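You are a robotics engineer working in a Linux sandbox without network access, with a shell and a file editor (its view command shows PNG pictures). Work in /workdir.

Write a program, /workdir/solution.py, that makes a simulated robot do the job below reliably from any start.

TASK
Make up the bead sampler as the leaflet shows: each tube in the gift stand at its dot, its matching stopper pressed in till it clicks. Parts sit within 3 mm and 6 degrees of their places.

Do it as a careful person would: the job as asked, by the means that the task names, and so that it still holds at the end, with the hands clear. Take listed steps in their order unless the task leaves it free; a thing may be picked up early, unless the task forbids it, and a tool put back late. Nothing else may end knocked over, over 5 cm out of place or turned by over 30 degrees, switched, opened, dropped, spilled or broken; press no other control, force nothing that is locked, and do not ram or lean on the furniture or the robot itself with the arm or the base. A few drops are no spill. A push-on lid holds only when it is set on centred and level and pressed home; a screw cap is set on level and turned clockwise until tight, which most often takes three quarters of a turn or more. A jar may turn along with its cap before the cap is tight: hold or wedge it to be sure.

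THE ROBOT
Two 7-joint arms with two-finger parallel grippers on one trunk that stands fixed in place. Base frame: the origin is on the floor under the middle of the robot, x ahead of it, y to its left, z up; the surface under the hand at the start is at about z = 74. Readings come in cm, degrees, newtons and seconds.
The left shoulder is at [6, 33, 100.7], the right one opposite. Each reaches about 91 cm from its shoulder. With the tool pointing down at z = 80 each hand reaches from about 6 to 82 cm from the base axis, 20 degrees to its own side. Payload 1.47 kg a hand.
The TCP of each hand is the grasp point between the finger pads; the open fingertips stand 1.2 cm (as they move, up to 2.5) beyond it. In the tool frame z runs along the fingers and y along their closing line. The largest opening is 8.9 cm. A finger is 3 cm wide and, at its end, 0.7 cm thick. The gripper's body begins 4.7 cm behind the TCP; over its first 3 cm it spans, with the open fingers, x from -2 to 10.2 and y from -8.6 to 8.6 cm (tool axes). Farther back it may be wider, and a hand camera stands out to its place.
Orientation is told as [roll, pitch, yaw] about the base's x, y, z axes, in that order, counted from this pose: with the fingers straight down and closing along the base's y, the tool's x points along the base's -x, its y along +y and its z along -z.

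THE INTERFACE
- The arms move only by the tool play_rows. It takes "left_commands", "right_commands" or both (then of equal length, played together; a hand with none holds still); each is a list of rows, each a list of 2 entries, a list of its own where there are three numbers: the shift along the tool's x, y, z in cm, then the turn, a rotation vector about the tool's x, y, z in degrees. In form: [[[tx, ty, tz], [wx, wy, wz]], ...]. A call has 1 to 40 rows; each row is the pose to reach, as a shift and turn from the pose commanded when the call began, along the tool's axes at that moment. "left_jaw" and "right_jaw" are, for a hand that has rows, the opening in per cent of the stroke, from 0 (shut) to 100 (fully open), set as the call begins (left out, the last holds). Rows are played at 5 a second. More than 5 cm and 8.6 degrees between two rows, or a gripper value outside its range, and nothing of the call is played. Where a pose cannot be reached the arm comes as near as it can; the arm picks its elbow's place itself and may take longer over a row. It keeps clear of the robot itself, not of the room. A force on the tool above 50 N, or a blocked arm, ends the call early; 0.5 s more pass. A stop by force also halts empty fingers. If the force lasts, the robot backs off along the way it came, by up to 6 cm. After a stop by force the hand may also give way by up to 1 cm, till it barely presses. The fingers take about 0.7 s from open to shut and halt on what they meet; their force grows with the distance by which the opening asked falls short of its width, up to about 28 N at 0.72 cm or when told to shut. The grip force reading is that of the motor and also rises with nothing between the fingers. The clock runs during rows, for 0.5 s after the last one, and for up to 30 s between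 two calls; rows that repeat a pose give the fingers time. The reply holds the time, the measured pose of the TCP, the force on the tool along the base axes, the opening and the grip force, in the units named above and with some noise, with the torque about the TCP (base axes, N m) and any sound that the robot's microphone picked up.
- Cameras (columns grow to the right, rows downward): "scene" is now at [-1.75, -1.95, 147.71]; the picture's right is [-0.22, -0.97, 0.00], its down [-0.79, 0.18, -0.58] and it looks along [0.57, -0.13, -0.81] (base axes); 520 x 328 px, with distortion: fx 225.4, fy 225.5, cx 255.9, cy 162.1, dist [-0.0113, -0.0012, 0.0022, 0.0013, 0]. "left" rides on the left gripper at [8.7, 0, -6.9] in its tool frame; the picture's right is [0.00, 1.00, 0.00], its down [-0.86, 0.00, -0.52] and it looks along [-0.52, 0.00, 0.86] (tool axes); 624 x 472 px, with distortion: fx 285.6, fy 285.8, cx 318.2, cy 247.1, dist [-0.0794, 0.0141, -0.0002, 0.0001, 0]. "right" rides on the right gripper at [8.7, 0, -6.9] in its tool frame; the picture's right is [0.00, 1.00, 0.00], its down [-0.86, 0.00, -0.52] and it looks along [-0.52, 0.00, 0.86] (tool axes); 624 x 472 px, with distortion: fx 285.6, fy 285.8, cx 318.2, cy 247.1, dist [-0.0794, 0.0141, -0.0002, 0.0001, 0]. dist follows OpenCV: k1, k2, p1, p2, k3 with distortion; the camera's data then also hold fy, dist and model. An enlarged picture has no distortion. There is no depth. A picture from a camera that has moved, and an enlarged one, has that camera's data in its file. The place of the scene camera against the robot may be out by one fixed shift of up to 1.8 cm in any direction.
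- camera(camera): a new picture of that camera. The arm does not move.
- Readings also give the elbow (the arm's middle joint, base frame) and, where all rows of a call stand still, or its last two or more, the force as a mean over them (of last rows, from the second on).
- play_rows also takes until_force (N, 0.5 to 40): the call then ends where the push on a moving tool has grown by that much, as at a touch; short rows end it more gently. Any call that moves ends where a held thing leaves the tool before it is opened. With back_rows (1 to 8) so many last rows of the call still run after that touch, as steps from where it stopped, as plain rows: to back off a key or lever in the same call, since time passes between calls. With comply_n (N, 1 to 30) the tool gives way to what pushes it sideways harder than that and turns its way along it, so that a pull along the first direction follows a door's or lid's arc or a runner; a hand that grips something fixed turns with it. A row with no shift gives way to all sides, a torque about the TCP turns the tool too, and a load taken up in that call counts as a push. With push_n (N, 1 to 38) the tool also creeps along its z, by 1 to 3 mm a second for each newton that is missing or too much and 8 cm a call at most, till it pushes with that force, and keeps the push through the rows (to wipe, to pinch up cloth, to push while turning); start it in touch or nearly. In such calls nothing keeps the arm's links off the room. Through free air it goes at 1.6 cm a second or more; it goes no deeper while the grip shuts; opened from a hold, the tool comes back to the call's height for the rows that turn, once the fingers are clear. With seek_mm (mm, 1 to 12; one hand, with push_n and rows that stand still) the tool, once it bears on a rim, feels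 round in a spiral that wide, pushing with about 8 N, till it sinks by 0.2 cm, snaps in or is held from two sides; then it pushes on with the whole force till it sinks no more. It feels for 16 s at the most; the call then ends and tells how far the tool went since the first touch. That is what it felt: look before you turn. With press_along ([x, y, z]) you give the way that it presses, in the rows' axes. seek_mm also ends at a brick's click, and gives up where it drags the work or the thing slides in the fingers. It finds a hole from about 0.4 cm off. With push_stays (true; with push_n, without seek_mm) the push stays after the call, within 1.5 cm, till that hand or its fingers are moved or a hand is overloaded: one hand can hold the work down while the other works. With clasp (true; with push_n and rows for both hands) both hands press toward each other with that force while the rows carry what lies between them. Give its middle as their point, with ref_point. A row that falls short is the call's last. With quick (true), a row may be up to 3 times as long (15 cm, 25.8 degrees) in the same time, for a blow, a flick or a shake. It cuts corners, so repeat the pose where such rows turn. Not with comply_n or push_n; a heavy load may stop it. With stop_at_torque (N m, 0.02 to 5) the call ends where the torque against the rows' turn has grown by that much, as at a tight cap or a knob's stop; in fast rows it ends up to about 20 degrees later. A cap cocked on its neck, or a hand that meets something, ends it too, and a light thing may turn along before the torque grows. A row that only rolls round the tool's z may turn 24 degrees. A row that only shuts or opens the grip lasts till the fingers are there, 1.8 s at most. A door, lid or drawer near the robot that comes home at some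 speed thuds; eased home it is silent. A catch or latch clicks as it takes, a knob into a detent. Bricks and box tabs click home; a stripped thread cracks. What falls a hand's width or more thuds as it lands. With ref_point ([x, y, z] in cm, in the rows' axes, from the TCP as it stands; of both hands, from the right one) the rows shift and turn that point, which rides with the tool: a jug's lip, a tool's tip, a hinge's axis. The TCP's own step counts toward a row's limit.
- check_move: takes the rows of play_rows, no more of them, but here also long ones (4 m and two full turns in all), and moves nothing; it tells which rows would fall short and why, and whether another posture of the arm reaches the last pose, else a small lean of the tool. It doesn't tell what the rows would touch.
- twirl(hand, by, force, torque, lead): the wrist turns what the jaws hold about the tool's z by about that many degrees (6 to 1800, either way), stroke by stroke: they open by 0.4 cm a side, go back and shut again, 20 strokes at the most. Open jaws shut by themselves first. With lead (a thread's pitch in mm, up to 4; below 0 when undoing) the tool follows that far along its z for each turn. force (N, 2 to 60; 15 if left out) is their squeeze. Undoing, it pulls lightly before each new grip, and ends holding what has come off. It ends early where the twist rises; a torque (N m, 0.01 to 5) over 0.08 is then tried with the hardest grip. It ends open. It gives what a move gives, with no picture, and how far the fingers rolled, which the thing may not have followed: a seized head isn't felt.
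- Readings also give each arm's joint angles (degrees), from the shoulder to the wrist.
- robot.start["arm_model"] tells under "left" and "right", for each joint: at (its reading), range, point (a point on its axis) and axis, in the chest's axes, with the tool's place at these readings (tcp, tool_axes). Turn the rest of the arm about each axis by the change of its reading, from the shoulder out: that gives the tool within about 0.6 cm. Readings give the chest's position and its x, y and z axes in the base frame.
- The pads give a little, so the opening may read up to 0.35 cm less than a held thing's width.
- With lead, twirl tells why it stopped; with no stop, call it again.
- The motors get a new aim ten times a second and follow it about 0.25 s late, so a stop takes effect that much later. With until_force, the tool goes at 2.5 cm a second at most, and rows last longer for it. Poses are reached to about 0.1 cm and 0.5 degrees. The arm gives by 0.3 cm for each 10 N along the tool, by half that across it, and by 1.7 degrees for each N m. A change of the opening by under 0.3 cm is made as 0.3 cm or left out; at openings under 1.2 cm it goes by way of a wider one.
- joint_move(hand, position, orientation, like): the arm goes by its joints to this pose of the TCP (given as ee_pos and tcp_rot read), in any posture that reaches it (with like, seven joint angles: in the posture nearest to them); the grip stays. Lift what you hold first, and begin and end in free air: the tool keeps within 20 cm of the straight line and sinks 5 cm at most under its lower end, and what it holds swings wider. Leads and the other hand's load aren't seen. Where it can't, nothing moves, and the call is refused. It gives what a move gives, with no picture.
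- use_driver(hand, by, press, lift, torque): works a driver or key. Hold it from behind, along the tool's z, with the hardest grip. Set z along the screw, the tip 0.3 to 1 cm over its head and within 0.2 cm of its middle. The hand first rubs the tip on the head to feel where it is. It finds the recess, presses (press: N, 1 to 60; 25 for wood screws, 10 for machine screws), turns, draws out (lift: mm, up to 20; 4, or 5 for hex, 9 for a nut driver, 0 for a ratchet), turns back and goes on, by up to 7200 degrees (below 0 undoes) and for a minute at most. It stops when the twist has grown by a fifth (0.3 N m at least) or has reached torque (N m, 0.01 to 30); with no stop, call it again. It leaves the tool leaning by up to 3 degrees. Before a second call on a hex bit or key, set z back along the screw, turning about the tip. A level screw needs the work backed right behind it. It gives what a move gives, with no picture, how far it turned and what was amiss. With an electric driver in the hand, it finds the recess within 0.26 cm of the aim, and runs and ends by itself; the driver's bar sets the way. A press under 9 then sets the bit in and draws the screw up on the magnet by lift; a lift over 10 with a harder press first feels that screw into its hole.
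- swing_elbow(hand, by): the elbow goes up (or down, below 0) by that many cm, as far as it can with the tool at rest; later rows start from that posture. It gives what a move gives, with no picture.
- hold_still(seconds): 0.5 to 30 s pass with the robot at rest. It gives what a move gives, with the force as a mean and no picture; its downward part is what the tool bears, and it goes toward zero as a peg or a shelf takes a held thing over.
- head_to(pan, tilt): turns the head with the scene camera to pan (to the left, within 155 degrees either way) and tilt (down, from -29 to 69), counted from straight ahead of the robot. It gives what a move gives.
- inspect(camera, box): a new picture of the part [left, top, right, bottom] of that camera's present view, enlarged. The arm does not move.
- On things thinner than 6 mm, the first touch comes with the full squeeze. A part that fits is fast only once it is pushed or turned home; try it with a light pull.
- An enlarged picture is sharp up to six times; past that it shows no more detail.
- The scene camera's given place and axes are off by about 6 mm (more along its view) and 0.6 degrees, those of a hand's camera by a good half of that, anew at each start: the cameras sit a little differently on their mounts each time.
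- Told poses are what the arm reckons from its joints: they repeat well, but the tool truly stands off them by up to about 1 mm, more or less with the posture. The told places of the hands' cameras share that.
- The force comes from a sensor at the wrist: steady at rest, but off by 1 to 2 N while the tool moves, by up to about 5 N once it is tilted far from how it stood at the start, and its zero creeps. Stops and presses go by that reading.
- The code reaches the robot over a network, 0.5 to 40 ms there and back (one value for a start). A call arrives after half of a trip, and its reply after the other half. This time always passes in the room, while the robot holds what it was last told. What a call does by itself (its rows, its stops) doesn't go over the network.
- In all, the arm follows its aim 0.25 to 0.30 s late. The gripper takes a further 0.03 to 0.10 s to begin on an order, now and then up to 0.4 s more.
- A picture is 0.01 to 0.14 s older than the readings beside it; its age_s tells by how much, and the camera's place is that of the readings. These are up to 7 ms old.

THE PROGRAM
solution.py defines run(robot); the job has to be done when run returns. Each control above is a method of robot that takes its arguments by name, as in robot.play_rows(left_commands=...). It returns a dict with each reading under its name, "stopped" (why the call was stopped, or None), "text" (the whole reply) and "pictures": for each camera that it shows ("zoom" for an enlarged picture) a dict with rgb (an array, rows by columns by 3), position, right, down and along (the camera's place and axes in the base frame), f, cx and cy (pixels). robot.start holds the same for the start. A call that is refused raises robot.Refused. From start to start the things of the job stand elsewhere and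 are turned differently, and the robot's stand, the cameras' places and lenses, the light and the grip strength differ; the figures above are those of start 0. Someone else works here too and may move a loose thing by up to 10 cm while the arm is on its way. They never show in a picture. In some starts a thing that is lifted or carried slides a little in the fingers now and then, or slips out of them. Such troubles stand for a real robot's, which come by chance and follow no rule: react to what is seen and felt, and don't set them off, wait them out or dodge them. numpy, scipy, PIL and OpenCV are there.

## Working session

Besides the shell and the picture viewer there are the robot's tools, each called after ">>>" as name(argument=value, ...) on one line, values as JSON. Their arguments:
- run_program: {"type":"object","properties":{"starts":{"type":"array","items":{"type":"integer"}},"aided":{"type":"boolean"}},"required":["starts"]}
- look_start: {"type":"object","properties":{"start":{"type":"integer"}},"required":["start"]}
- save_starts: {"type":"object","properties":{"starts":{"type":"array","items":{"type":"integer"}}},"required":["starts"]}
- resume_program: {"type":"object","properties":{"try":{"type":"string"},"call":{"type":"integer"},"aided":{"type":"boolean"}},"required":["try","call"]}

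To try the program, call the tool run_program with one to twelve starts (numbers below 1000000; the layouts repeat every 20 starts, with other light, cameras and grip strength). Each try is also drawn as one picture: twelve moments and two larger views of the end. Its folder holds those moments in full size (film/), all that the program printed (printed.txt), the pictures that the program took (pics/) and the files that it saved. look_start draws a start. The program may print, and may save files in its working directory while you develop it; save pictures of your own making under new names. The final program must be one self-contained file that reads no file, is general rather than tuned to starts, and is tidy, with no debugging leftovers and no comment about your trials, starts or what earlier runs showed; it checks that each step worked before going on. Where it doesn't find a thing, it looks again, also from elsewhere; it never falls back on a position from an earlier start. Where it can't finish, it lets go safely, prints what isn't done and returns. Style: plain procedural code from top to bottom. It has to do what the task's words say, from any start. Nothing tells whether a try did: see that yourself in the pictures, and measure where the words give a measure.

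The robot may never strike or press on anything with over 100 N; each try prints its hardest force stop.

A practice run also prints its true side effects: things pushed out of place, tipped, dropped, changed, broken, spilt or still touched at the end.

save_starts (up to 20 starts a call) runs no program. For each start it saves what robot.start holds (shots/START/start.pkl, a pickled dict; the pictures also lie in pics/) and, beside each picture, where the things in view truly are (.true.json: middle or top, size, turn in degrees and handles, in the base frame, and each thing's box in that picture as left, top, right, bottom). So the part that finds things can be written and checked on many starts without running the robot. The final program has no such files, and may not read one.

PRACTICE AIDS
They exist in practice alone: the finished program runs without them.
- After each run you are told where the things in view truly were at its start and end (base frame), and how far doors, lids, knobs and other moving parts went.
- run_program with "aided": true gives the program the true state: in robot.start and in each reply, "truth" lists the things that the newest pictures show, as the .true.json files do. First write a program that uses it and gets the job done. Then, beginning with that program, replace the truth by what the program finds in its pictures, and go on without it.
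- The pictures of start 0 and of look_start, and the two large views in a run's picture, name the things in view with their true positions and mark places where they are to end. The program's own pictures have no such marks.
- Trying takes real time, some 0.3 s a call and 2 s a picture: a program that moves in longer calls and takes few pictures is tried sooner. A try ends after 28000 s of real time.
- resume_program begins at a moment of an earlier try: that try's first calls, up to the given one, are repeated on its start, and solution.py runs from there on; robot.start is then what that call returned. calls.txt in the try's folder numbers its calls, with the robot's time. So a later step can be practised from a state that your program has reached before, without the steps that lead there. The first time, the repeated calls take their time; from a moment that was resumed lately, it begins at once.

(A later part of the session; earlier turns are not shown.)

```bash
cd /workdir; sed -n 1,420p solution.py
```

```text
"""Bead sampler: five tubes into the gift stand at their dots, then a stopper into each.

Lengths are in cm and angles in degrees. A tool pose is (position, heading, lean): the
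closing line is always level, and a positive lean lifts the hand's camera. A part is a
dict with its kind, colour, centre and axis (from its foot to its top).
"""
import itertools

import cv2
import numpy as np
from scipy.ndimage import gaussian_filter
from scipy.optimize import least_squares
from scipy.spatial.transform import Rotation

COLOURS = ("red", "orange", "yellow", "green", "blue")
SIDE = {"left": 1, "right": -1}
UP = np.array([0.0, 0.0, 1.0])

# The table and the tube holders, in the frame of the board.
TABLE_Z = 74.0
TABLE_SPAN = ((-22.0, 34.0), (-60.0, 60.0))
BOARD_Z = TABLE_Z + 1.2
BOARD_HALF = (15.0, 34.0)
HOLDERS = ((6.5, 18.0), (6.5, 23.5), (6.5, 29.0), (-2.0, 20.75), (-2.0, 26.25))
HOLDER_Z = BOARD_Z + 2.4

# The stand, in its own frame: x from the dots to the holes, y along the row.
STAND_Z = BOARD_Z + 3.6
HOLE_FLOOR_Z = BOARD_Z + 0.8
ROW = 4.2 * np.arange(2.0, -3.0, -1.0)
HOLE_X, HOLE_RADIUS = 0.4, 1.18
DOT_X, DOT_Z, DOT_RADIUS = -2.8, BOARD_Z + 1.42, 0.7

# The parts, along their axes from their centres.
HALF = {"tube": 3.75, "stopper": 1.05}
WIDTH = {"tube": 2.2, "stopper": 2.4}
GRIP_AT = {"tube": 2.4, "stopper": 0.45}
MOUTH_Z = HOLE_FLOOR_Z + 2 * HALF["tube"]
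SEAT_Z = {"tube": HOLE_FLOOR_Z + HALF["tube"], "stopper": MOUTH_Z + 0.15}

# Their outlines. Rims: height, radius, and the slopes of the normals of the faces that meet there.
# Walls and coloured bodies: from, to, radius.
RIMS = {"tube": ((3.75, 1.11, 0, 90), (3.75, 0.92, 90, 180), (3.46, 1.11, -90, 0), (3.46, 0.92, 180, 270),
                 (-3.65, 1.06, -90, 0), (-3.52, 0.89, -90, 0)),
        "stopper": ((1.05, 1.1, 45, 90), (0.92, 1.19, 0, 45), (-0.15, 1.2, -90, 0), (-1.05, 0.77, -90, -25))}
WALLS = {"tube": ((-3.65, 3.46, 1.08),), "stopper": ((-0.15, 0.92, 1.2), (-0.85, -0.15, 0.88))}
BODIES = {"tube": ((-3.52, 2.0, 0.9),), "stopper": ((-0.15, 1.0, 1.19), (-1.03, -0.15, 0.84))}
COLLAR = (3.46, 3.75, 1.11)

LEAFLET_HALF, LEAFLET_HEIGHT, LEAFLET_SLOPE = 21.0, 26.5, 0.36
WALL_ASIDE = 56.0
# In the frame of the board: where the right elbow meets the wall (y), and the shelf on that wall (x, y).
ELBOW_AT_WALL, ELBOW_AT_SHELF = -49.0, (-68.0, -34.0)
LEAST_ROOM, AMPLE_ROOM = 2.0, 5.0

# Per colour: its range of hues, and its least saturation and brightness. The dots are as the stoppers.
HUES = {"tube": {"red": (-28, 8, 0.18, 0.15), "orange": (11, 29, 0.28, 0.42), "yellow": (43, 70, 0.24, 0.4),
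                 "green": (105, 165, 0.1, 0.1), "blue": (205, 250, 0.12, 0.1)},
        "stopper": {"red": (-14, 9, 0.42, 0.1), "orange": (17, 39, 0.44, 0.25), "yellow": (45, 80, 0.42, 0.25),
                    "green": (105, 165, 0.36, 0.07), "blue": (205, 250, 0.42, 0.07)}}
EDGE_SEEN = 0.1
CLEAR_SIGHTING = {"tube": 0.33, "stopper": 0.58}

# The arms.
UPPER_ARM, FOREARM, FOREARM_KINK, WRIST_OFFSET, FLANGE_BACK = 29.8, 35.1, 12.0, 7.6, 24.7
STROKE = 8.9
STILL = [[[0, 0, 0], [0, 0, 0]]]
CLEAR_Z = MOUTH_Z + 3.5
PARK = {"left": (30.0, 42.0, 104.0), "right": (48.0, -42.0, 110.0)}

LEANS = np.arange(-35.0, 66.0, 5.0)
TOPPLING = 108.0
# A hand that leans more than this aims less well, and its fingers may catch the tube under a stopper.
SEATING_LEAN = {"tube": 32.0, "stopper": 17.0}
# Where on the pads a part may be held (the tool's x and z), and what speaks against it.
PAD_SPOTS = {"tube": ((0, 1.2, 0), (0, 1.6, 0.4), (0, 2.0, 0.8), (0.5, 1.6, 1.0), (-0.5, 1.6, 1.0), (0.6, 2.0, 1.5),
                      (-0.6, 2.0, 1.5)),
             "stopper": ((0, 1.8, 0), (0, 2.0, 0.2), (0, 2.2, 0.5), (0.35, 2.2, 0.9), (-0.35, 2.2, 0.9),
                         (0.7, 2.2, 1.5), (-0.7, 2.2, 1.5), (0.7, 1.8, 1.5), (-0.7, 1.8, 1.5))}
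# Looks over a hand's half of the board: ahead of its middle, to the hand's side, heading.
SURVEY = ((-6, 6, 20), (-8, 24, 25), (-2, 20, 80), (-4, 32, 130))
WIDER_SURVEY = ((-2, 42, 70), (-18, 36, 30), (-20, 12, 20), (6, 10, 100))
# Shifts of the aim (length, azimuth), where a part lands on the rim of its opening.
NUDGES = ([(0.0, 0), (0.08, 180)] + [(0.16, azimuth) for azimuth in (120, 240, 0, 180, 60, 300)]
          + [(0.3, azimuth) for azimuth in (150, 270, 30, 210, 90, 330)])

state = {}


class Trouble(Exception):
    """A step did not work out; the caller looks again and retries."""


def attempt(step, *arguments, **options):
    """Runs a step whose failure must not end the job; gives its result, or None."""
    try:
        return step(*arguments, **options)
    except Trouble as trouble:
        print(f"Trouble: {trouble}.")
        return None


# ---------------------------------------------------------------- moving

def turn(axis, degrees):
    return Rotation.from_euler(axis, degrees, degrees=True).as_matrix()


def unit(vector):
    return vector / np.linalg.norm(vector)


def tool_axes(heading, lean):
    return turn("z", heading) @ np.diag([-1.0, 1.0, -1.0]) @ turn("y", lean)


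def call(name, **arguments):
    """Runs one control and keeps its readings; an arm that touched the room ends the step."""
    try:
        reply = getattr(state["robot"], name)(**arguments)
    except state["robot"].Refused as refusal:
        raise Trouble(f"{name} was refused: {refusal}")
    if "left_ee_pos" in reply:
        state["reading"] = reply
    for line in reply["text"].splitlines():
        if "leant on" in line:
            raise Trouble(line)
    return reply


def read(hand, name):
    return np.array(state["reading"][f"{hand}_{name}"], float)


def tool_frame(hand):
    return read(hand, "ee_pos"), turn("xyz", read(hand, "tcp_rot")) @ tool_axes(0, 0)


def tool_pose(hand):
    """The measured pose, with the heading counted as the wrist is really wound."""
    position, axes = tool_frame(hand)
    heading = np.degrees(np.arctan2(-axes[0, 1], axes[1, 1]))
    wound = bearing(hand, position) + SIDE[hand] * (read(hand, "joint angles")[6] + 180)
    heading += 360 * round((wound - heading) / 360)
    return position, heading, np.degrees(np.arctan2(axes[2, 0], -axes[2, 2]))


def shoulder(hand):
    return np.array(state["robot"].start["arm_model"][hand]["point"][0]) + state["reading"]["chest position"]


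def bearing(hand, position):
    away = position - shoulder(hand)
    return np.degrees(np.arctan2(away[1], away[0]))


def raised(pose, height):
    return pose[0] + height * UP, pose[1], pose[2]


def between(start, end, step, turn_step):
    """Evenly spaced poses after start, up to end."""
    swing = np.hypot(end[1] - start[1], end[2] - start[2])
    count = int(max(np.linalg.norm(end[0] - start[0]) / step, swing / turn_step)) + 1
    return [tuple(a + (b - a) * k / count for a, b in zip(start, end)) for k in range(1, count + 1)]


def as_rows(hand, poses):
    """The poses as rows; a turn goes on counting past half a circle."""
    position, axes = tool_frame(hand)
    rows, last = [], np.zeros(3)
    for pose in poses:
        spin = Rotation.from_matrix(axes.T @ tool_axes(*pose[1:])).as_rotvec(degrees=True)
        last = min(spin, spin - 360 * unit(spin + 1e-9), key=lambda option: np.linalg.norm(option - last))
        rows.append([(axes.T @ (pose[0] - position)).tolist(), last.tolist()])
    return rows


def play(hand, rows, gap=None, **options):
    if gap is not None:
        options[f"{hand}_jaw"] = min(100.0, 100.0 * gap / STROKE)
    return call("play_rows", **{f"{hand}_commands": rows}, **options)


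def arm_at(hand, angles):
    """The joints' axes, a point on each, and the tool's frame, at these joint angles."""
    model = state["robot"].start["arm_model"][hand]
    turned, shift, axes, points = np.eye(3), np.array(state["reading"]["chest position"]), [], []
    for axis, point, angle in zip(np.array(model["axis"]), np.array(model["point"]), angles - model["at"]):
        axes.append(turned @ axis)
        points.append(turned @ point + shift)
        turned = turned @ Rotation.from_rotvec(angle * axis, degrees=True).as_matrix()
        shift = points[-1] - turned @ point
    return np.array(axes), np.array(points), turned @ model["tcp"] + shift, turned @ np.transpose(model["tool_axes"])


def elbow_room(elbow):
    ahead, aside = elbow[:2] - state["board"][:2]
    return min(aside - ELBOW_AT_WALL, max(ahead - ELBOW_AT_SHELF[0], aside - ELBOW_AT_SHELF[1]))


def is_wound_up(angles):
    """Whether the shoulder's two rolling joints have turned far against each other."""
    return abs(angles[0] - angles[2]) > 160


def elbow_rooms(hand, poses):
    """The room that the elbow is sure to have at each of the poses.

    The arm turns its joints as little as it can; once it is wound up, it strays from that."""
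    angles, doubt, rooms = read(hand, "joint angles"), 0.0, []
    for pose in poses:
        for _ in range(3):
            axes, points, position, tool = arm_at(hand, angles)
            jacobian = np.hstack([np.cross(axes, position - points) / 100, axes]).T
            miss = np.r_[(pose[0] - position) / 100, Rotation.from_matrix(tool_axes(*pose[1:]) @ tool.T).as_rotvec()]
            angles = angles + np.degrees(jacobian.T @ np.linalg.solve(jacobian @ jacobian.T + 1e-4 * np.eye(6), miss))
        doubt += 1.0 * is_wound_up(angles)
        rooms.append(elbow_room(points[3]) - doubt)
    return np.array(rooms)


def safe_stretch(hand, poses):
    """The first of the poses, as far as the elbow has ample room; where that runs out, the elbow is raised."""
    rooms = elbow_rooms(hand, poses)
    if rooms[0] < AMPLE_ROOM:
        attempt(call, "swing_elbow", hand=hand, by=15)
        rooms = elbow_rooms(hand, poses)
        if rooms[0] < min(LEAST_ROOM, elbow_room(read(hand, "elbow")) - 0.3):
            raise Trouble(f"the {hand} elbow would come too near the wall")
    return poses[:max(1, np.sum(np.minimum.accumulate(rooms) >= AMPLE_ROOM))]


def move(hand, *goals, gap=None, step=3.5):
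    """Moves through free air by way of the goals and checks that the hand got there."""
    for way in (goals, goals[-1:]):
        poses = []
        for start, end in zip((tool_pose(hand),) + way, way):
            poses += between(start, end, step, 7.5)
        while poses:
            chunk = safe_stretch(hand, poses[:22])
            poses = poses[len(chunk):]
            reply = play(hand, as_rows(hand, chunk + chunk[-1:]), gap)
            if reply["stopped"]:
                raise Trouble(f"the {hand} hand stopped: {reply['stopped']}")
        position, heading, lean = tool_pose(hand)
        miss = np.linalg.norm(position - goals[-1][0])
        if miss < 0.6 and np.hypot(heading - goals[-1][1], lean - goals[-1][2]) < 3:
            return
        if miss > 3:
            break
    raise Trouble(f"the {hand} hand fell short of its pose")


def lower(hand, goal, force, step=0.25):
    """Moves gently to the goal; tells whether a touch ended the move."""
    poses = between(tool_pose(hand), goal, step, 2.0)
    for first in range(0, len(poses), 39):
        chunk = poses[first:first + 39]
        if play(hand, as_rows(hand, chunk + chunk[-1:]), until_force=force)["stopped"]:
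            return True
    return False


def retreat(gap):
    """How far the fingertips draw back as they open to that gap."""
    return 1.3 * (max(0.0, gap - 2.6) / (STROKE - 2.6)) ** 2


def set_fingers(hand, gap):
    play(hand, STILL * 4, gap)
    return float(read(hand, "finger_gap"))


def route(hand, start, end, hang=0.0):
    """The easiest way from one pose to another, high over all parts; hang is a load's reach below the TCP.

    It keeps the hand from the wall, and the wrist from the shoulder, where the elbow would swing out."""
    first, last = (raised(pose, max(0.0, CLEAR_Z + max(hang, 3.0) - pose[0][2])) for pose in (start, end))
    middle = [(a + b) / 2 for a, b in zip(first, last)]
    ways = [[first, last], [first, (middle[0] + (12.0, 0.0, 0.0), *middle[1:]), last]]
    for most in (25.0, 0.0):
        righted = [(*pose[:2], np.clip(pose[2], -most, most)) for pose in (first, last)]
        ways += [[first, righted[0], last], [first, righted[1], last], [first, *righted, last]]
    points, rows = hand_points(STROKE), np.array(fixtures())

    def effort(way):
        poses = [pose for leg in zip(way, way[1:]) for pose in between(*leg, 12.0, 15.0)]
        strains = [strain(hand, pose) for pose in poses]
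        cramp = ramp(min(arm_posture(hand, pose)[0] for pose in poses), 34.0, 22.0)
        squeeze = 6 * ramp(min(clearance(pose, points, rows) for pose in poses), 0.25, -0.5)
        worst = max(3.0 if value is None else value for value in strains)
        return worst + strains.count(None) + cramp + squeeze + 0.15 * len(way)

    return min(ways, key=effort) + [end]


def can_follow(hand, goals):
    """Asks the robot whether the arm gets through these poses from where it is."""
    poses = []
    for start, end in zip([tool_pose(hand)] + goals, goals):
        poses += between(start, end, 60.0, 50.0)
    try:
        return "would fall short" not in call("check_move", **{f"{hand}_commands": as_rows(hand, poses)})["text"]
    except Trouble:
        return False


def raise_elbow(hand):
    """Raises an elbow that has crept outward, if the hand is clear of the parts."""
    if abs(read(hand, "joint angles")[2]) > 35 and read(hand, "ee_pos")[2] > CLEAR_Z:
        attempt(call, "swing_elbow", hand=hand, by=15)


def lift(hand, height):
    """Lifts the tool straight up to that height, however it is turned."""
    position, axes = tool_frame(hand)
    if position[2] < height - 0.5:
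        shifts = np.linspace(0, height - position[2], int((height - position[2]) / 2.5) + 2)[1:, None] * (UP @ axes)
        reply = play(hand, [[shift, [0, 0, 0]] for shift in shifts.tolist()])
        if reply["stopped"]:
            raise Trouble(f"the {hand} hand stopped: {reply['stopped']}")


def park(hand):
    """Takes the hand out of the way, into a posture with the elbow high and away from the wall and its shelf."""
    position, heading, hang = np.array(PARK[hand]), SIDE[hand] * 90.0, hang_of(state["held"])
    if state["busy"] == hand:
        raise_elbow(hand)
        attempt(move, hand, *route(hand, tool_pose(hand), (position, heading, 0.0), hang))
    lift(hand, CLEAR_Z + 7.5 + hang)
    raise_elbow(hand)
    towards = -SIDE[hand] * bearing(hand, position)
    reply = call("joint_move", hand=hand, position=position.tolist(), orientation=[0.0, 0.0, heading],
                 like=[towards, -40.0, 0.0, 145.0, 0.0, 75.0, towards - 90.0])
    if reply["stopped"]:
        raise Trouble(f"the {hand} hand stopped: {reply['stopped']}")
    if not state["held"]:
        state["busy"] = None


def take_turn(hand):
    """Only one hand is over the board at a time; an arm that is wound up starts afresh."""
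    if state["busy"] and (state["busy"] != hand or is_wound_up(read(hand, "joint angles"))):
        attempt(park, state["busy"])
    state["busy"] = hand
    raise_elbow(hand)


def travel(hand, goal, gap=None, hang=0.0):
    """Goes to the goal high over all parts, and feels its way down to it; notes where something is in the way."""
    take_turn(hand)
    way = route(hand, tool_pose(hand), goal, hang)[:-1]
    move(hand, *way, gap=gap)
    if way[-1][0][2] > goal[0][2] and lower(hand, goal, 5.0, 0.5):
        state["blocked"].append(goal[0])
        raise Trouble("the hand touched something on its way down")


# ---------------------------------------------------------------- pictures

def mount_corrected(position, axes, error):
    """A camera's place and axes (right, down, along) with its mounting error taken out."""
    return position + error[:3] @ axes, Rotation.from_rotvec(error[3:], degrees=True).as_matrix() @ axes


def make_view(camera, picture):
    """A picture without distortion, with its camera's data and a mask that leaves out the fingers."""
    f, cx, cy = picture["f"], picture["cx"], picture["cy"]
    rgb = np.ascontiguousarray(picture["rgb"], np.uint8)
    if "dist" in picture:
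        lens = np.array([[f, 0, cx], [0, picture["fy"], cy], [0, 0, 1]])
        rgb = cv2.undistort(rgb, lens, np.asarray(picture["dist"], float), None,
                            np.array([[f, 0, cx], [0, f, cy], [0, 0, 1]]))
    told = np.array(picture["position"], float), np.array([picture[k] for k in ("right", "down", "along")], float)
    view = {"camera": camera, "rgb": rgb, "told": told, "f": f, "middle": np.array([cx, cy])}
    view["position"], view["axes"] = mount_corrected(*told, state["mount"][camera])
    view["free"] = np.ones(rgb.shape[:2], np.float32)
    if camera in SIDE:
        view["tool"] = position, axes = tool_frame(camera)
        gap = float(read(camera, "finger_gap"))
        inner, back = gap / 2, retreat(gap)
        for side in (1, -1):
            for ys, zs in (((inner, inner + 1.4), (-1.6, 2.6)), ((inner - 0.5, inner + 5.2), (-4.0, -1.6))):
                corners = box_points((-1.6, 1.6), ys, zs, 99) * (1, side, 1) - (0, 0, back)
                pixels = project(view, position + corners @ axes.T).clip(-9000, 9000).astype(np.int32)
                cv2.fillConvexPoly(view["free"], cv2.convexHull(pixels), 0)
    return view


def look(camera):
    return make_view(camera, call("camera", camera=camera)["pictures"][camera])


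def look_closely(hand, points, margin):
    """An enlarged picture of these points, with that margin around them."""
    lens = state["robot"].start["pictures"][hand]
    position, axes = tool_frame(hand)
    whole = {"position": position + axes @ state["lens"][hand][0], "axes": state["lens"][hand][1] @ axes.T,
             "f": lens["f"], "middle": np.array([lens["cx"], lens["cy"]])}
    points = np.atleast_2d(points)
    pixels = project(whole, np.vstack([points + step * whole["axes"][k] for k in (0, 1) for step in (-margin, margin)]))
    size = np.array(lens["rgb"].shape[1::-1], float)
    half = size / 2 * np.clip((np.ptp(pixels, axis=0) / size).max(), 0.2, 0.95)
    middle = np.clip((pixels.min(0) + pixels.max(0)) / 2, half, size - half)
    box = [int(value) for value in (*(middle - half), *(middle + half))]
    return make_view(hand, call("inspect", camera=hand, box=box)["pictures"]["zoom"])


def project(view, points):
    seen = (points - view["position"]) @ view["axes"].T
    return view["middle"] + view["f"] * seen[..., :2] / seen[..., 2:].clip(0.5)


def sample(image, pixels):
    """The image's values at pixels of any shape; zero outside the picture."""
    flat = pixels.reshape(-1, 2).astype(np.float32)
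    grid = np.resize(flat, (-(-len(flat) // 1024), 1024, 2))
    values = cv2.remap(image, grid, None, cv2.INTER_LINEAR).reshape(-1, *image.shape[2:])
    return values[:len(flat)].reshape(*pixels.shape[:-1], *image.shape[2:])
```

```bash
cd /workdir; cat src/d_plan.py
```

```text
# ---------------------------------------------------------------- planning

def box_points(xs, ys, zs, pitch):
    sides = [np.linspace(a, b, int(abs(b - a) / pitch) + 2) for a, b in (xs, ys, zs)]
    return np.stack(np.meshgrid(*sides), -1).reshape(-1, 3)


def hand_points(gap):
    """Points on the fingers, and on the rest of the hand and wrist, in the tool frame."""
    inner = gap / 2
    pad = np.vstack([box_points((-1.5, 1.5), (inner, inner + 0.7), (-1.5, 2.5), 0.75),
                     box_points((-0.8, 0.8), (inner + 1.35, inner + 1.35), (-1.5, 1.6), 0.8)])
    rest = [box_points((-1.3, 1.3), (inner + out, inner + out), (back, back), 0.9)
            for out, back in ((0.7, -1.6), (1.7, -1.8), (2.8, -2.8), (4.0, -3.5), (5.2, -4.2))]
    rest += [box_points((-2.1, 2.1), (0, 5.3), (-4.7, -4.7), 1.1),
             box_points((3.0, 6.3), (0, 1.6), (-4.9, -4.9), 1.2),
             box_points((-3.0, 3.0), (0, 5.3), (-12, -8), 2.0),
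             box_points((-5.7, -5.7), (0, 1.5), (-12.5, -8.4), 1.5),
             box_points((7.3, 9.5), (0, 1.5), (-7.4, -6.2), 1.2),
             box_points((11.0, 11.0), (0, 1.5), (-10, -8.2), 1.5),
             box_points((-5.0, 5.0), (0, 5.0), (-30, -17), 5.0)]
    return [np.vstack([half, half * (1, -1, 1)]) for half in (pad - retreat(gap - 1.3) * UP, np.vstack(rest))]


def fixtures():
    """The holders and the stand, as rows of x, y, yaw, half length, half width, rounding, top."""
    stand = state["stand"]
    rows = [(*holder[:2], state["board"][2], 2.0, 2.0, 0, HOLDER_Z) for holder in holders()]
    return rows + [(*stand, 3.9, 11.5, 0, DOT_Z), (*placed(stand, (HOLE_X, 0, 0))[:2], stand[2], 2.0, 11.5, 0, STAND_Z)]


def prisms(without):
    """All that stands on the table but for one part, as such rows."""
    rows = fixtures()
    for key, part in state["parts"].items():
        if key != without:
            half, radius, axis = HALF[part["kind"]], WIDTH[part["kind"]] / 2, part["axis"]
            level = np.hypot(axis[0], axis[1])
            rows.append((*part["centre"][:2], np.degrees(np.arctan2(axis[1], axis[0])), half * level, 0, radius,
                         part["centre"][2] + half * abs(axis[2]) + radius * level))
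    return np.array(rows)


def prism_distance(points, rows):
    """The least distance from the points to these things; below zero for a point inside one."""
    offset = points[:, None, :2] - rows[:, :2]
    cos, sin = np.cos(np.radians(rows[:, 2])), np.sin(np.radians(rows[:, 2]))
    along = abs(offset[..., 0] * cos + offset[..., 1] * sin) - rows[:, 3]
    across = abs(offset[..., 1] * cos - offset[..., 0] * sin) - rows[:, 4]
    beside = np.hypot(along.clip(0), across.clip(0)) + np.maximum(along, across).clip(None, 0) - rows[:, 5]
    above = points[:, None, 2] - rows[:, 6]
    return (np.hypot(beside.clip(0), above.clip(0)) + np.maximum(beside, above).clip(None, 0)).min()


def clearance(pose, points, rows):
    """How far the hand stays from all things; the fingertips may come closer to the table, the wall needs more."""
    axes = tool_axes(*pose[1:])
    fingers, rest = (pose[0] + cloud @ axes.T for cloud in points)
    every = np.vstack([fingers, rest])
    floors = np.array([(*state["board"], *BOARD_HALF, 0, BOARD_Z), (0, 0, 0, 500, 500, 0, TABLE_Z)])
    wall = WALL_ASIDE + every[:, 1] - state["board"][1]
    return min(prism_distance(every, rows), 6 * prism_distance(fingers, floors),
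               prism_distance(rest, floors) - 0.3, leaflet_distance(every).min() - 1.0, wall.min() / 6)


def arm_posture(hand, pose):
    """The arm's stretch, the angles of its three wrist joints and its elbow's place at a pose, with the elbow up."""
    axes = tool_axes(*pose[1:])
    flange = pose[0] - FLANGE_BACK * axes[:, 2] - shoulder(hand)
    wrist = flange
    for _ in range(3):
        stretch = np.linalg.norm(wrist)
        cos = np.clip((stretch ** 2 + FOREARM ** 2 - UPPER_ARM ** 2) / (2 * stretch * FOREARM), -1, 1)
        azimuth, dip = np.degrees([np.arctan2(wrist[1], wrist[0]), np.arcsin(wrist[2] / stretch) - np.arccos(cos)])
        forearm, under = direction(azimuth + np.zeros(2), dip - FOREARM_KINK - np.array([0, 90])) @ axes
        wrist = flange - WRIST_OFFSET * axes[:, :2] @ unit(forearm[:2])
    roll = np.arccos(np.clip(under[2] / np.hypot(*forearm[:2]), -1, 1))
    joints = np.degrees([roll, np.arccos(forearm[2]), abs(np.arctan2(forearm[1], forearm[0]))])
    return np.linalg.norm(wrist), *joints, shoulder(hand) + wrist - FOREARM * direction(azimuth, dip)


def strain(hand, pose):
    """0 for an easy pose, more towards the limits of the arm and towards a straight wrist; None if beyond."""
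    stretch, roll, bend, twist, elbow = arm_posture(hand, pose)
    wound, room = abs(SIDE[hand] * (pose[1] - bearing(hand, pose[0])) - 180), elbow_room(elbow)
    if not 15 < stretch < 63.3 or roll > 105 or not 14 < bend < 125 or twist > 160 or wound > 170 or room < 4:
        return None
    excesses = (stretch - 59) / 4, (twist - 130) / 30, (22 - bend) / 8, (roll - 75) / 30, (7 - room) / 4
    return sum(max(0.0, excess) for excess in excesses)


def alike(pose, other):
    return int(np.linalg.norm(pose[0] - other[0]) < 2.5 and np.hypot(pose[1] - other[1], pose[2] - other[2]) < 25)


def failures(pose):
    return sum(alike(pose, failed) for failed in state["failed"])


def pose_cost(hand, pose, points, rows):
    """What speaks against working at this pose; None if it will not do."""
    strains = [strain(hand, pose), strain(hand, raised(pose, max(0.0, CLEAR_Z + 6 - pose[0][2])))]
    room = -1 if None in strains else clearance(pose, points, rows)
    if room < 0.25:
        return None
    return max(strains) + 4 * max(0.0, 1.1 - room) + failures(pose)


def headings(hand, step=15):
    return SIDE[hand] * np.arange(-30.0, 331.0, step)


def held_as(pose, centre, axis):
    """A part's place in the hand: its centre's x and z, and its axis's angle from the tool's -z to its x."""
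    axes = tool_axes(*pose[1:])
    inside, along = axes.T @ (centre - pose[0]), axes.T @ axis
    return np.array([inside[0], inside[2], np.degrees(np.arctan2(along[0], -along[2]))])


def lean_for(hold, tip):
    return (hold[2] - tip + 180) % 360 - 180


def pose_for(hold, centre, heading, tip=0.0):
    """The tool pose that puts a held part's centre there, its axis tipped that far from upright."""
    lean = lean_for(hold, tip)
    return centre - tool_axes(heading, lean) @ (hold[0], 0.0, hold[1]), heading, lean


def can_turn(hold, tip=0.0):
    """Whether the hand can lean far enough to bring a part so held to that tip from upright."""
    return LEANS[0] - 2 < lean_for(hold, tip) < LEANS[-1] + 2


def open_gap(span):
    return span + 1.3


def grip_point(part):
    return part["centre"] + GRIP_AT[part["kind"]] * part["axis"]


def eye_at(hand, pose):
    return pose[0] + tool_axes(*pose[1:]) @ state["lens"][hand][0]


def grasps(hand, part, lean):
    """The clear grasps of a part at one lean, as (cost, pose), the best first."""
    kind, axis = part["kind"], part["axis"]
    options = headings(hand)
    if abs(axis[2]) < 0.995:
        options = np.degrees(np.arctan2(axis[1], axis[0])) + np.arange(-540.0, 541.0, 180.0)
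    points, rows = hand_points(open_gap(WIDTH[kind])), prisms((kind, part["colour"]))
    found = []
    for heading in options:
        for across, depth, extra in PAD_SPOTS[kind]:
            pose = grip_point(part) - tool_axes(heading, lean) @ (across, 0.0, depth), heading, lean
            if strain(hand, pose) is None:
                break
            cost = pose_cost(hand, pose, points, rows)
            if cost is not None:
                hidden = 2 * hidden_share(eye_at(hand, pose), part)
                found.append((cost + extra + hidden + abs(SIDE[hand] * heading - 80) / 600, pose))
                if cost < 0.3:
                    break
    return sorted(found, key=lambda option: option[0])


def placings(hand, part, hold, centre, tip=0.0):
    """The clear poses that put a held part at the centre, as (cost, pose), the best first."""
    points, rows = hand_points(WIDTH[part["kind"]] + 0.9), prisms((part["kind"], part["colour"]))
    if part["kind"] == "stopper":
        rows = rows[(np.linalg.norm(rows[:, :2] - centre[:2], axis=1) > 0.6) | (rows[:, 6] < MOUTH_Z - 1)]
    found = []
    for heading in headings(hand):
        pose = pose_for(hold, centre, heading, tip)
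        cost = pose_cost(hand, pose, points, rows)
        if cost is not None:
            found.append((cost + abs(SIDE[hand] * heading - 90) / 300, pose))
    return sorted(found, key=lambda option: option[0])


def seat_of(part):
    """Where the part's centre has to end."""
    return placed(state["stand"], (HOLE_X, ROW[state["order"].index(part["colour"])], SEAT_Z[part["kind"]]))


def is_on_a_tube(part):
    return part["kind"] == "stopper" and part["centre"][2] > MOUTH_Z - 1.3


def hang_of(part):
    """How far a load may reach below the TCP; a stopper that is taken from a tube may bring that along."""
    if not part:
        return 0.0
    return 10.5 if is_on_a_tube(part) else 7.5 if part["kind"] == "tube" else 4.0


def nearer_hand(point):
    return "left" if point[1] > state["board"][1] else "right"


def first_that_works(plans, part):
    """The cheapest (cost, hand, grasp, placing) whose whole way the robot can follow.

    Plans that resemble one which it can't follow move down the list."""
    for _ in range(min(30, len(plans))):
        (_, hand, grasp, placing), *plans = sorted(plans, key=lambda plan: plan[0])
        take_turn(hand)
        if can_follow(hand, route(hand, tool_pose(hand), grasp) + route(hand, grasp, placing, hang_of(part))):
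            return hand, grasp, placing
        plans = [(cost + 0.4 * (plan[0] == hand) * (alike(plan[1], grasp) + alike(plan[2], placing)), *plan)
                 for cost, *plan in plans]
    return None


def plan_to_seat(part):
    """A hand, a grasp and a placing that bring the part straight to its seat, or None."""
    plans = []
    for lean in sorted(LEANS, key=abs):
        for hand in SIDE:
            extra = abs(lean) / 12 + (hand != nearer_hand(part["centre"]))
            if plans and extra > min(plan[0] for plan in plans) + 1.5:
                continue
            for grasp_cost, grasp in grasps(hand, part, lean)[:3]:
                hold = held_as(grasp, part["centre"], part["axis"])
                if can_turn(hold):
                    for cost, placing in placings(hand, part, hold, seat_of(part))[:8]:
                        plans.append((extra + grasp_cost + cost + abs(hold[2]) / 12 + seen_end_on(part, hold)
                                      + abs(placing[1] - grasp[1]) / 300, hand, grasp, placing))
    return first_that_works(plans, part)


def free_places(hand):
    """Spots spread over the board with room all round, those in front of the stand on this hand's side first."""
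    grid = placed(state["board"], box_points((-10.5, 10.5), (-29, 29), (BOARD_Z, BOARD_Z), 3.0)[::2])
    rows, handy = prisms(None), placed(state["board"], (-6.0, SIDE[hand] * 15.0, BOARD_Z))
    room = np.array([min(6.0, prism_distance(spot[None], rows)) for spot in grid])
    found = []
    for k in np.argsort(np.linalg.norm(grid - handy, axis=1) - 6 * room):
        if room[k] > 3.0 and all(distance_across(grid[k], [spot]) > 4.5 for spot in found + state["blocked"][-4:]):
            found.append(grid[k])
    return found[:12]


def can_be_stood_up(part, spot, axis):
    """Whether a part that comes to lie at the spot, along that axis, can be taken so as to turn it upright."""
    laid = {**part, "centre": spot + WIDTH[part["kind"]] / 2 * UP, "axis": unit(axis * (1, 1, 0))}
    return any(can_turn(held_as(grasp, laid["centre"], laid["axis"])) and cost < 2.0
               for hand in SIDE for cost, grasp in grasps(hand, laid, -30.0))


def set_downs(hand, part, hold, tips):
    """Clear poses that set a held part down on the board at one of these tips, as (cost, pose), the best first."""
    found = []
    for spot, tip in itertools.product(free_places(hand), [tip for tip in tips if can_turn(hold, tip)]):
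        for drop in (0.0, 0.25, 0.5, 1.0):
            centre = spot + (lowest_point(part["kind"], np.cos(np.radians(tip))) + drop) * UP
            options = placings(hand, part, hold, centre, tip)
            for cost, pose in options[:10]:
                awkward = tip % 180 and not can_be_stood_up(part, spot, tool_axes(*pose[1:]) @ held_axis(hold[2]))
                found.append((cost + 3 * drop + abs(pose[2]) / 40 + 3 * bool(awkward), pose))
            if options:
                break
        if sum(cost < 3 for cost, _ in found) >= 6:
            break
    return sorted(found, key=lambda option: option[0])


def plan_to_turn(part):
    """A hand, a grasp and a placing that leave the part handier: stood up or else laid down; or None."""
    for tips in [(TOPPLING, -TOPPLING), (180.0,)] if part["axis"][2] < -0.7 else [(0.0,), (90.0, -90.0)]:
        for hand in sorted(SIDE, key=lambda hand: hand != nearer_hand(part["centre"])):
            options = [(cost + abs(lean) / 40, grasp) for lean in LEANS for cost, grasp in grasps(hand, part, lean)[:2]]
            plans = []
            for grasp_cost, grasp in sorted(options, key=lambda option: option[0]):
                hold = held_as(grasp, part["centre"], part["axis"])
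                if len(plans) < 12:
                    plans += [(grasp_cost + cost, hand, grasp, placing)
                              for cost, placing in set_downs(hand, part, hold, tips)[:3]]
            plan = first_that_works(plans, part)
            if plan:
                return plan
    return None


def span_of(part, heading):
    """The part's width along the closing line of a hand at that heading."""
    rise = part["axis"] @ direction(heading + 90.0, 0.0)
    return lowest_point(part["kind"], rise) + lowest_point(part["kind"], -rise)


def odd_grasps(hand, part):
    """Clear grasps of a part anywhere on its body and on the pads, as (cost, pose), the best first."""
    kind, axis = part["kind"], part["axis"]
    rows, found = prisms((kind, part["colour"])), []
    along = np.degrees(np.arctan2(axis[1], axis[0]))
    for turned in range(-450, 451, 90 if kind == "tube" else 30):
        heading, span = along + turned, span_of(part, along + turned)
        points = hand_points(open_gap(span))
        places = (0.0, -2.4, 2.4) if kind == "tube" and turned % 180 == 0 else (0.0,)
        for place, lean, across in itertools.product(places, LEANS[1::2], (0.0, 0.6, -0.6, 1.1, -1.1)):
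            point = part["centre"] + place * axis
            pose = point - tool_axes(heading, lean) @ (across, 0.0, 2.1 - retreat(span)), heading, lean
            cost = pose_cost(hand, pose, points, rows)
            if cost is not None:
                found.append((cost + abs(across) + abs(lean) / 20 + 1.5 * (turned % 90 > 0), pose))
    return sorted(found, key=lambda option: option[0])


def plan_to_shift(part):
    """A hand, a grasp and a placing that take a part out of a corner to a free spot, just as it lies; or None."""
    rows, plans = prisms((part["kind"], part["colour"])), []
    for hand in SIDE:
        centres = np.array(free_places(hand)) + (lowest_point(part["kind"], part["axis"][2]) + 0.1) * UP
        for grasp_cost, grasp in odd_grasps(hand, part)[:12]:
            points = hand_points(open_gap(span_of(part, grasp[1])))
            for rank, centre in enumerate(centres):
                placing = grasp[0] + centre - part["centre"], *grasp[1:]
                cost = pose_cost(hand, placing, points, rows)
                room = prism_distance(np.array(ends_of({**part, "centre": centre})), rows)
                if cost is not None and room > 2.0:
                    plans.append((grasp_cost + cost + rank / 4, hand, grasp, placing))
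    return first_that_works(plans, part)


def best_plan(part, patient):
    """The most direct plan whose poses have not failed twice, else the one that has failed least, with its planner.

    With patience, a part is stood up first, rather than seated by a hand that leans far."""
    plans = []
    for planner in (plan_to_seat, plan_to_turn, plan_to_shift):
        plan = planner(part)
        if plan:
            _, grasp, placing = plan
            leaning = planner is plan_to_seat and abs(placing[2]) > SEATING_LEAN[part["kind"]]
            plans.append((max(failures(grasp), failures(placing), 2 * (leaning and patient)), planner, *plan))
            if plans[-1][0] < 2:
                break
    if not plans:
        raise Trouble("no hand has a clear way to it")
    return min(plans, key=lambda plan: plan[0])[1:]
```

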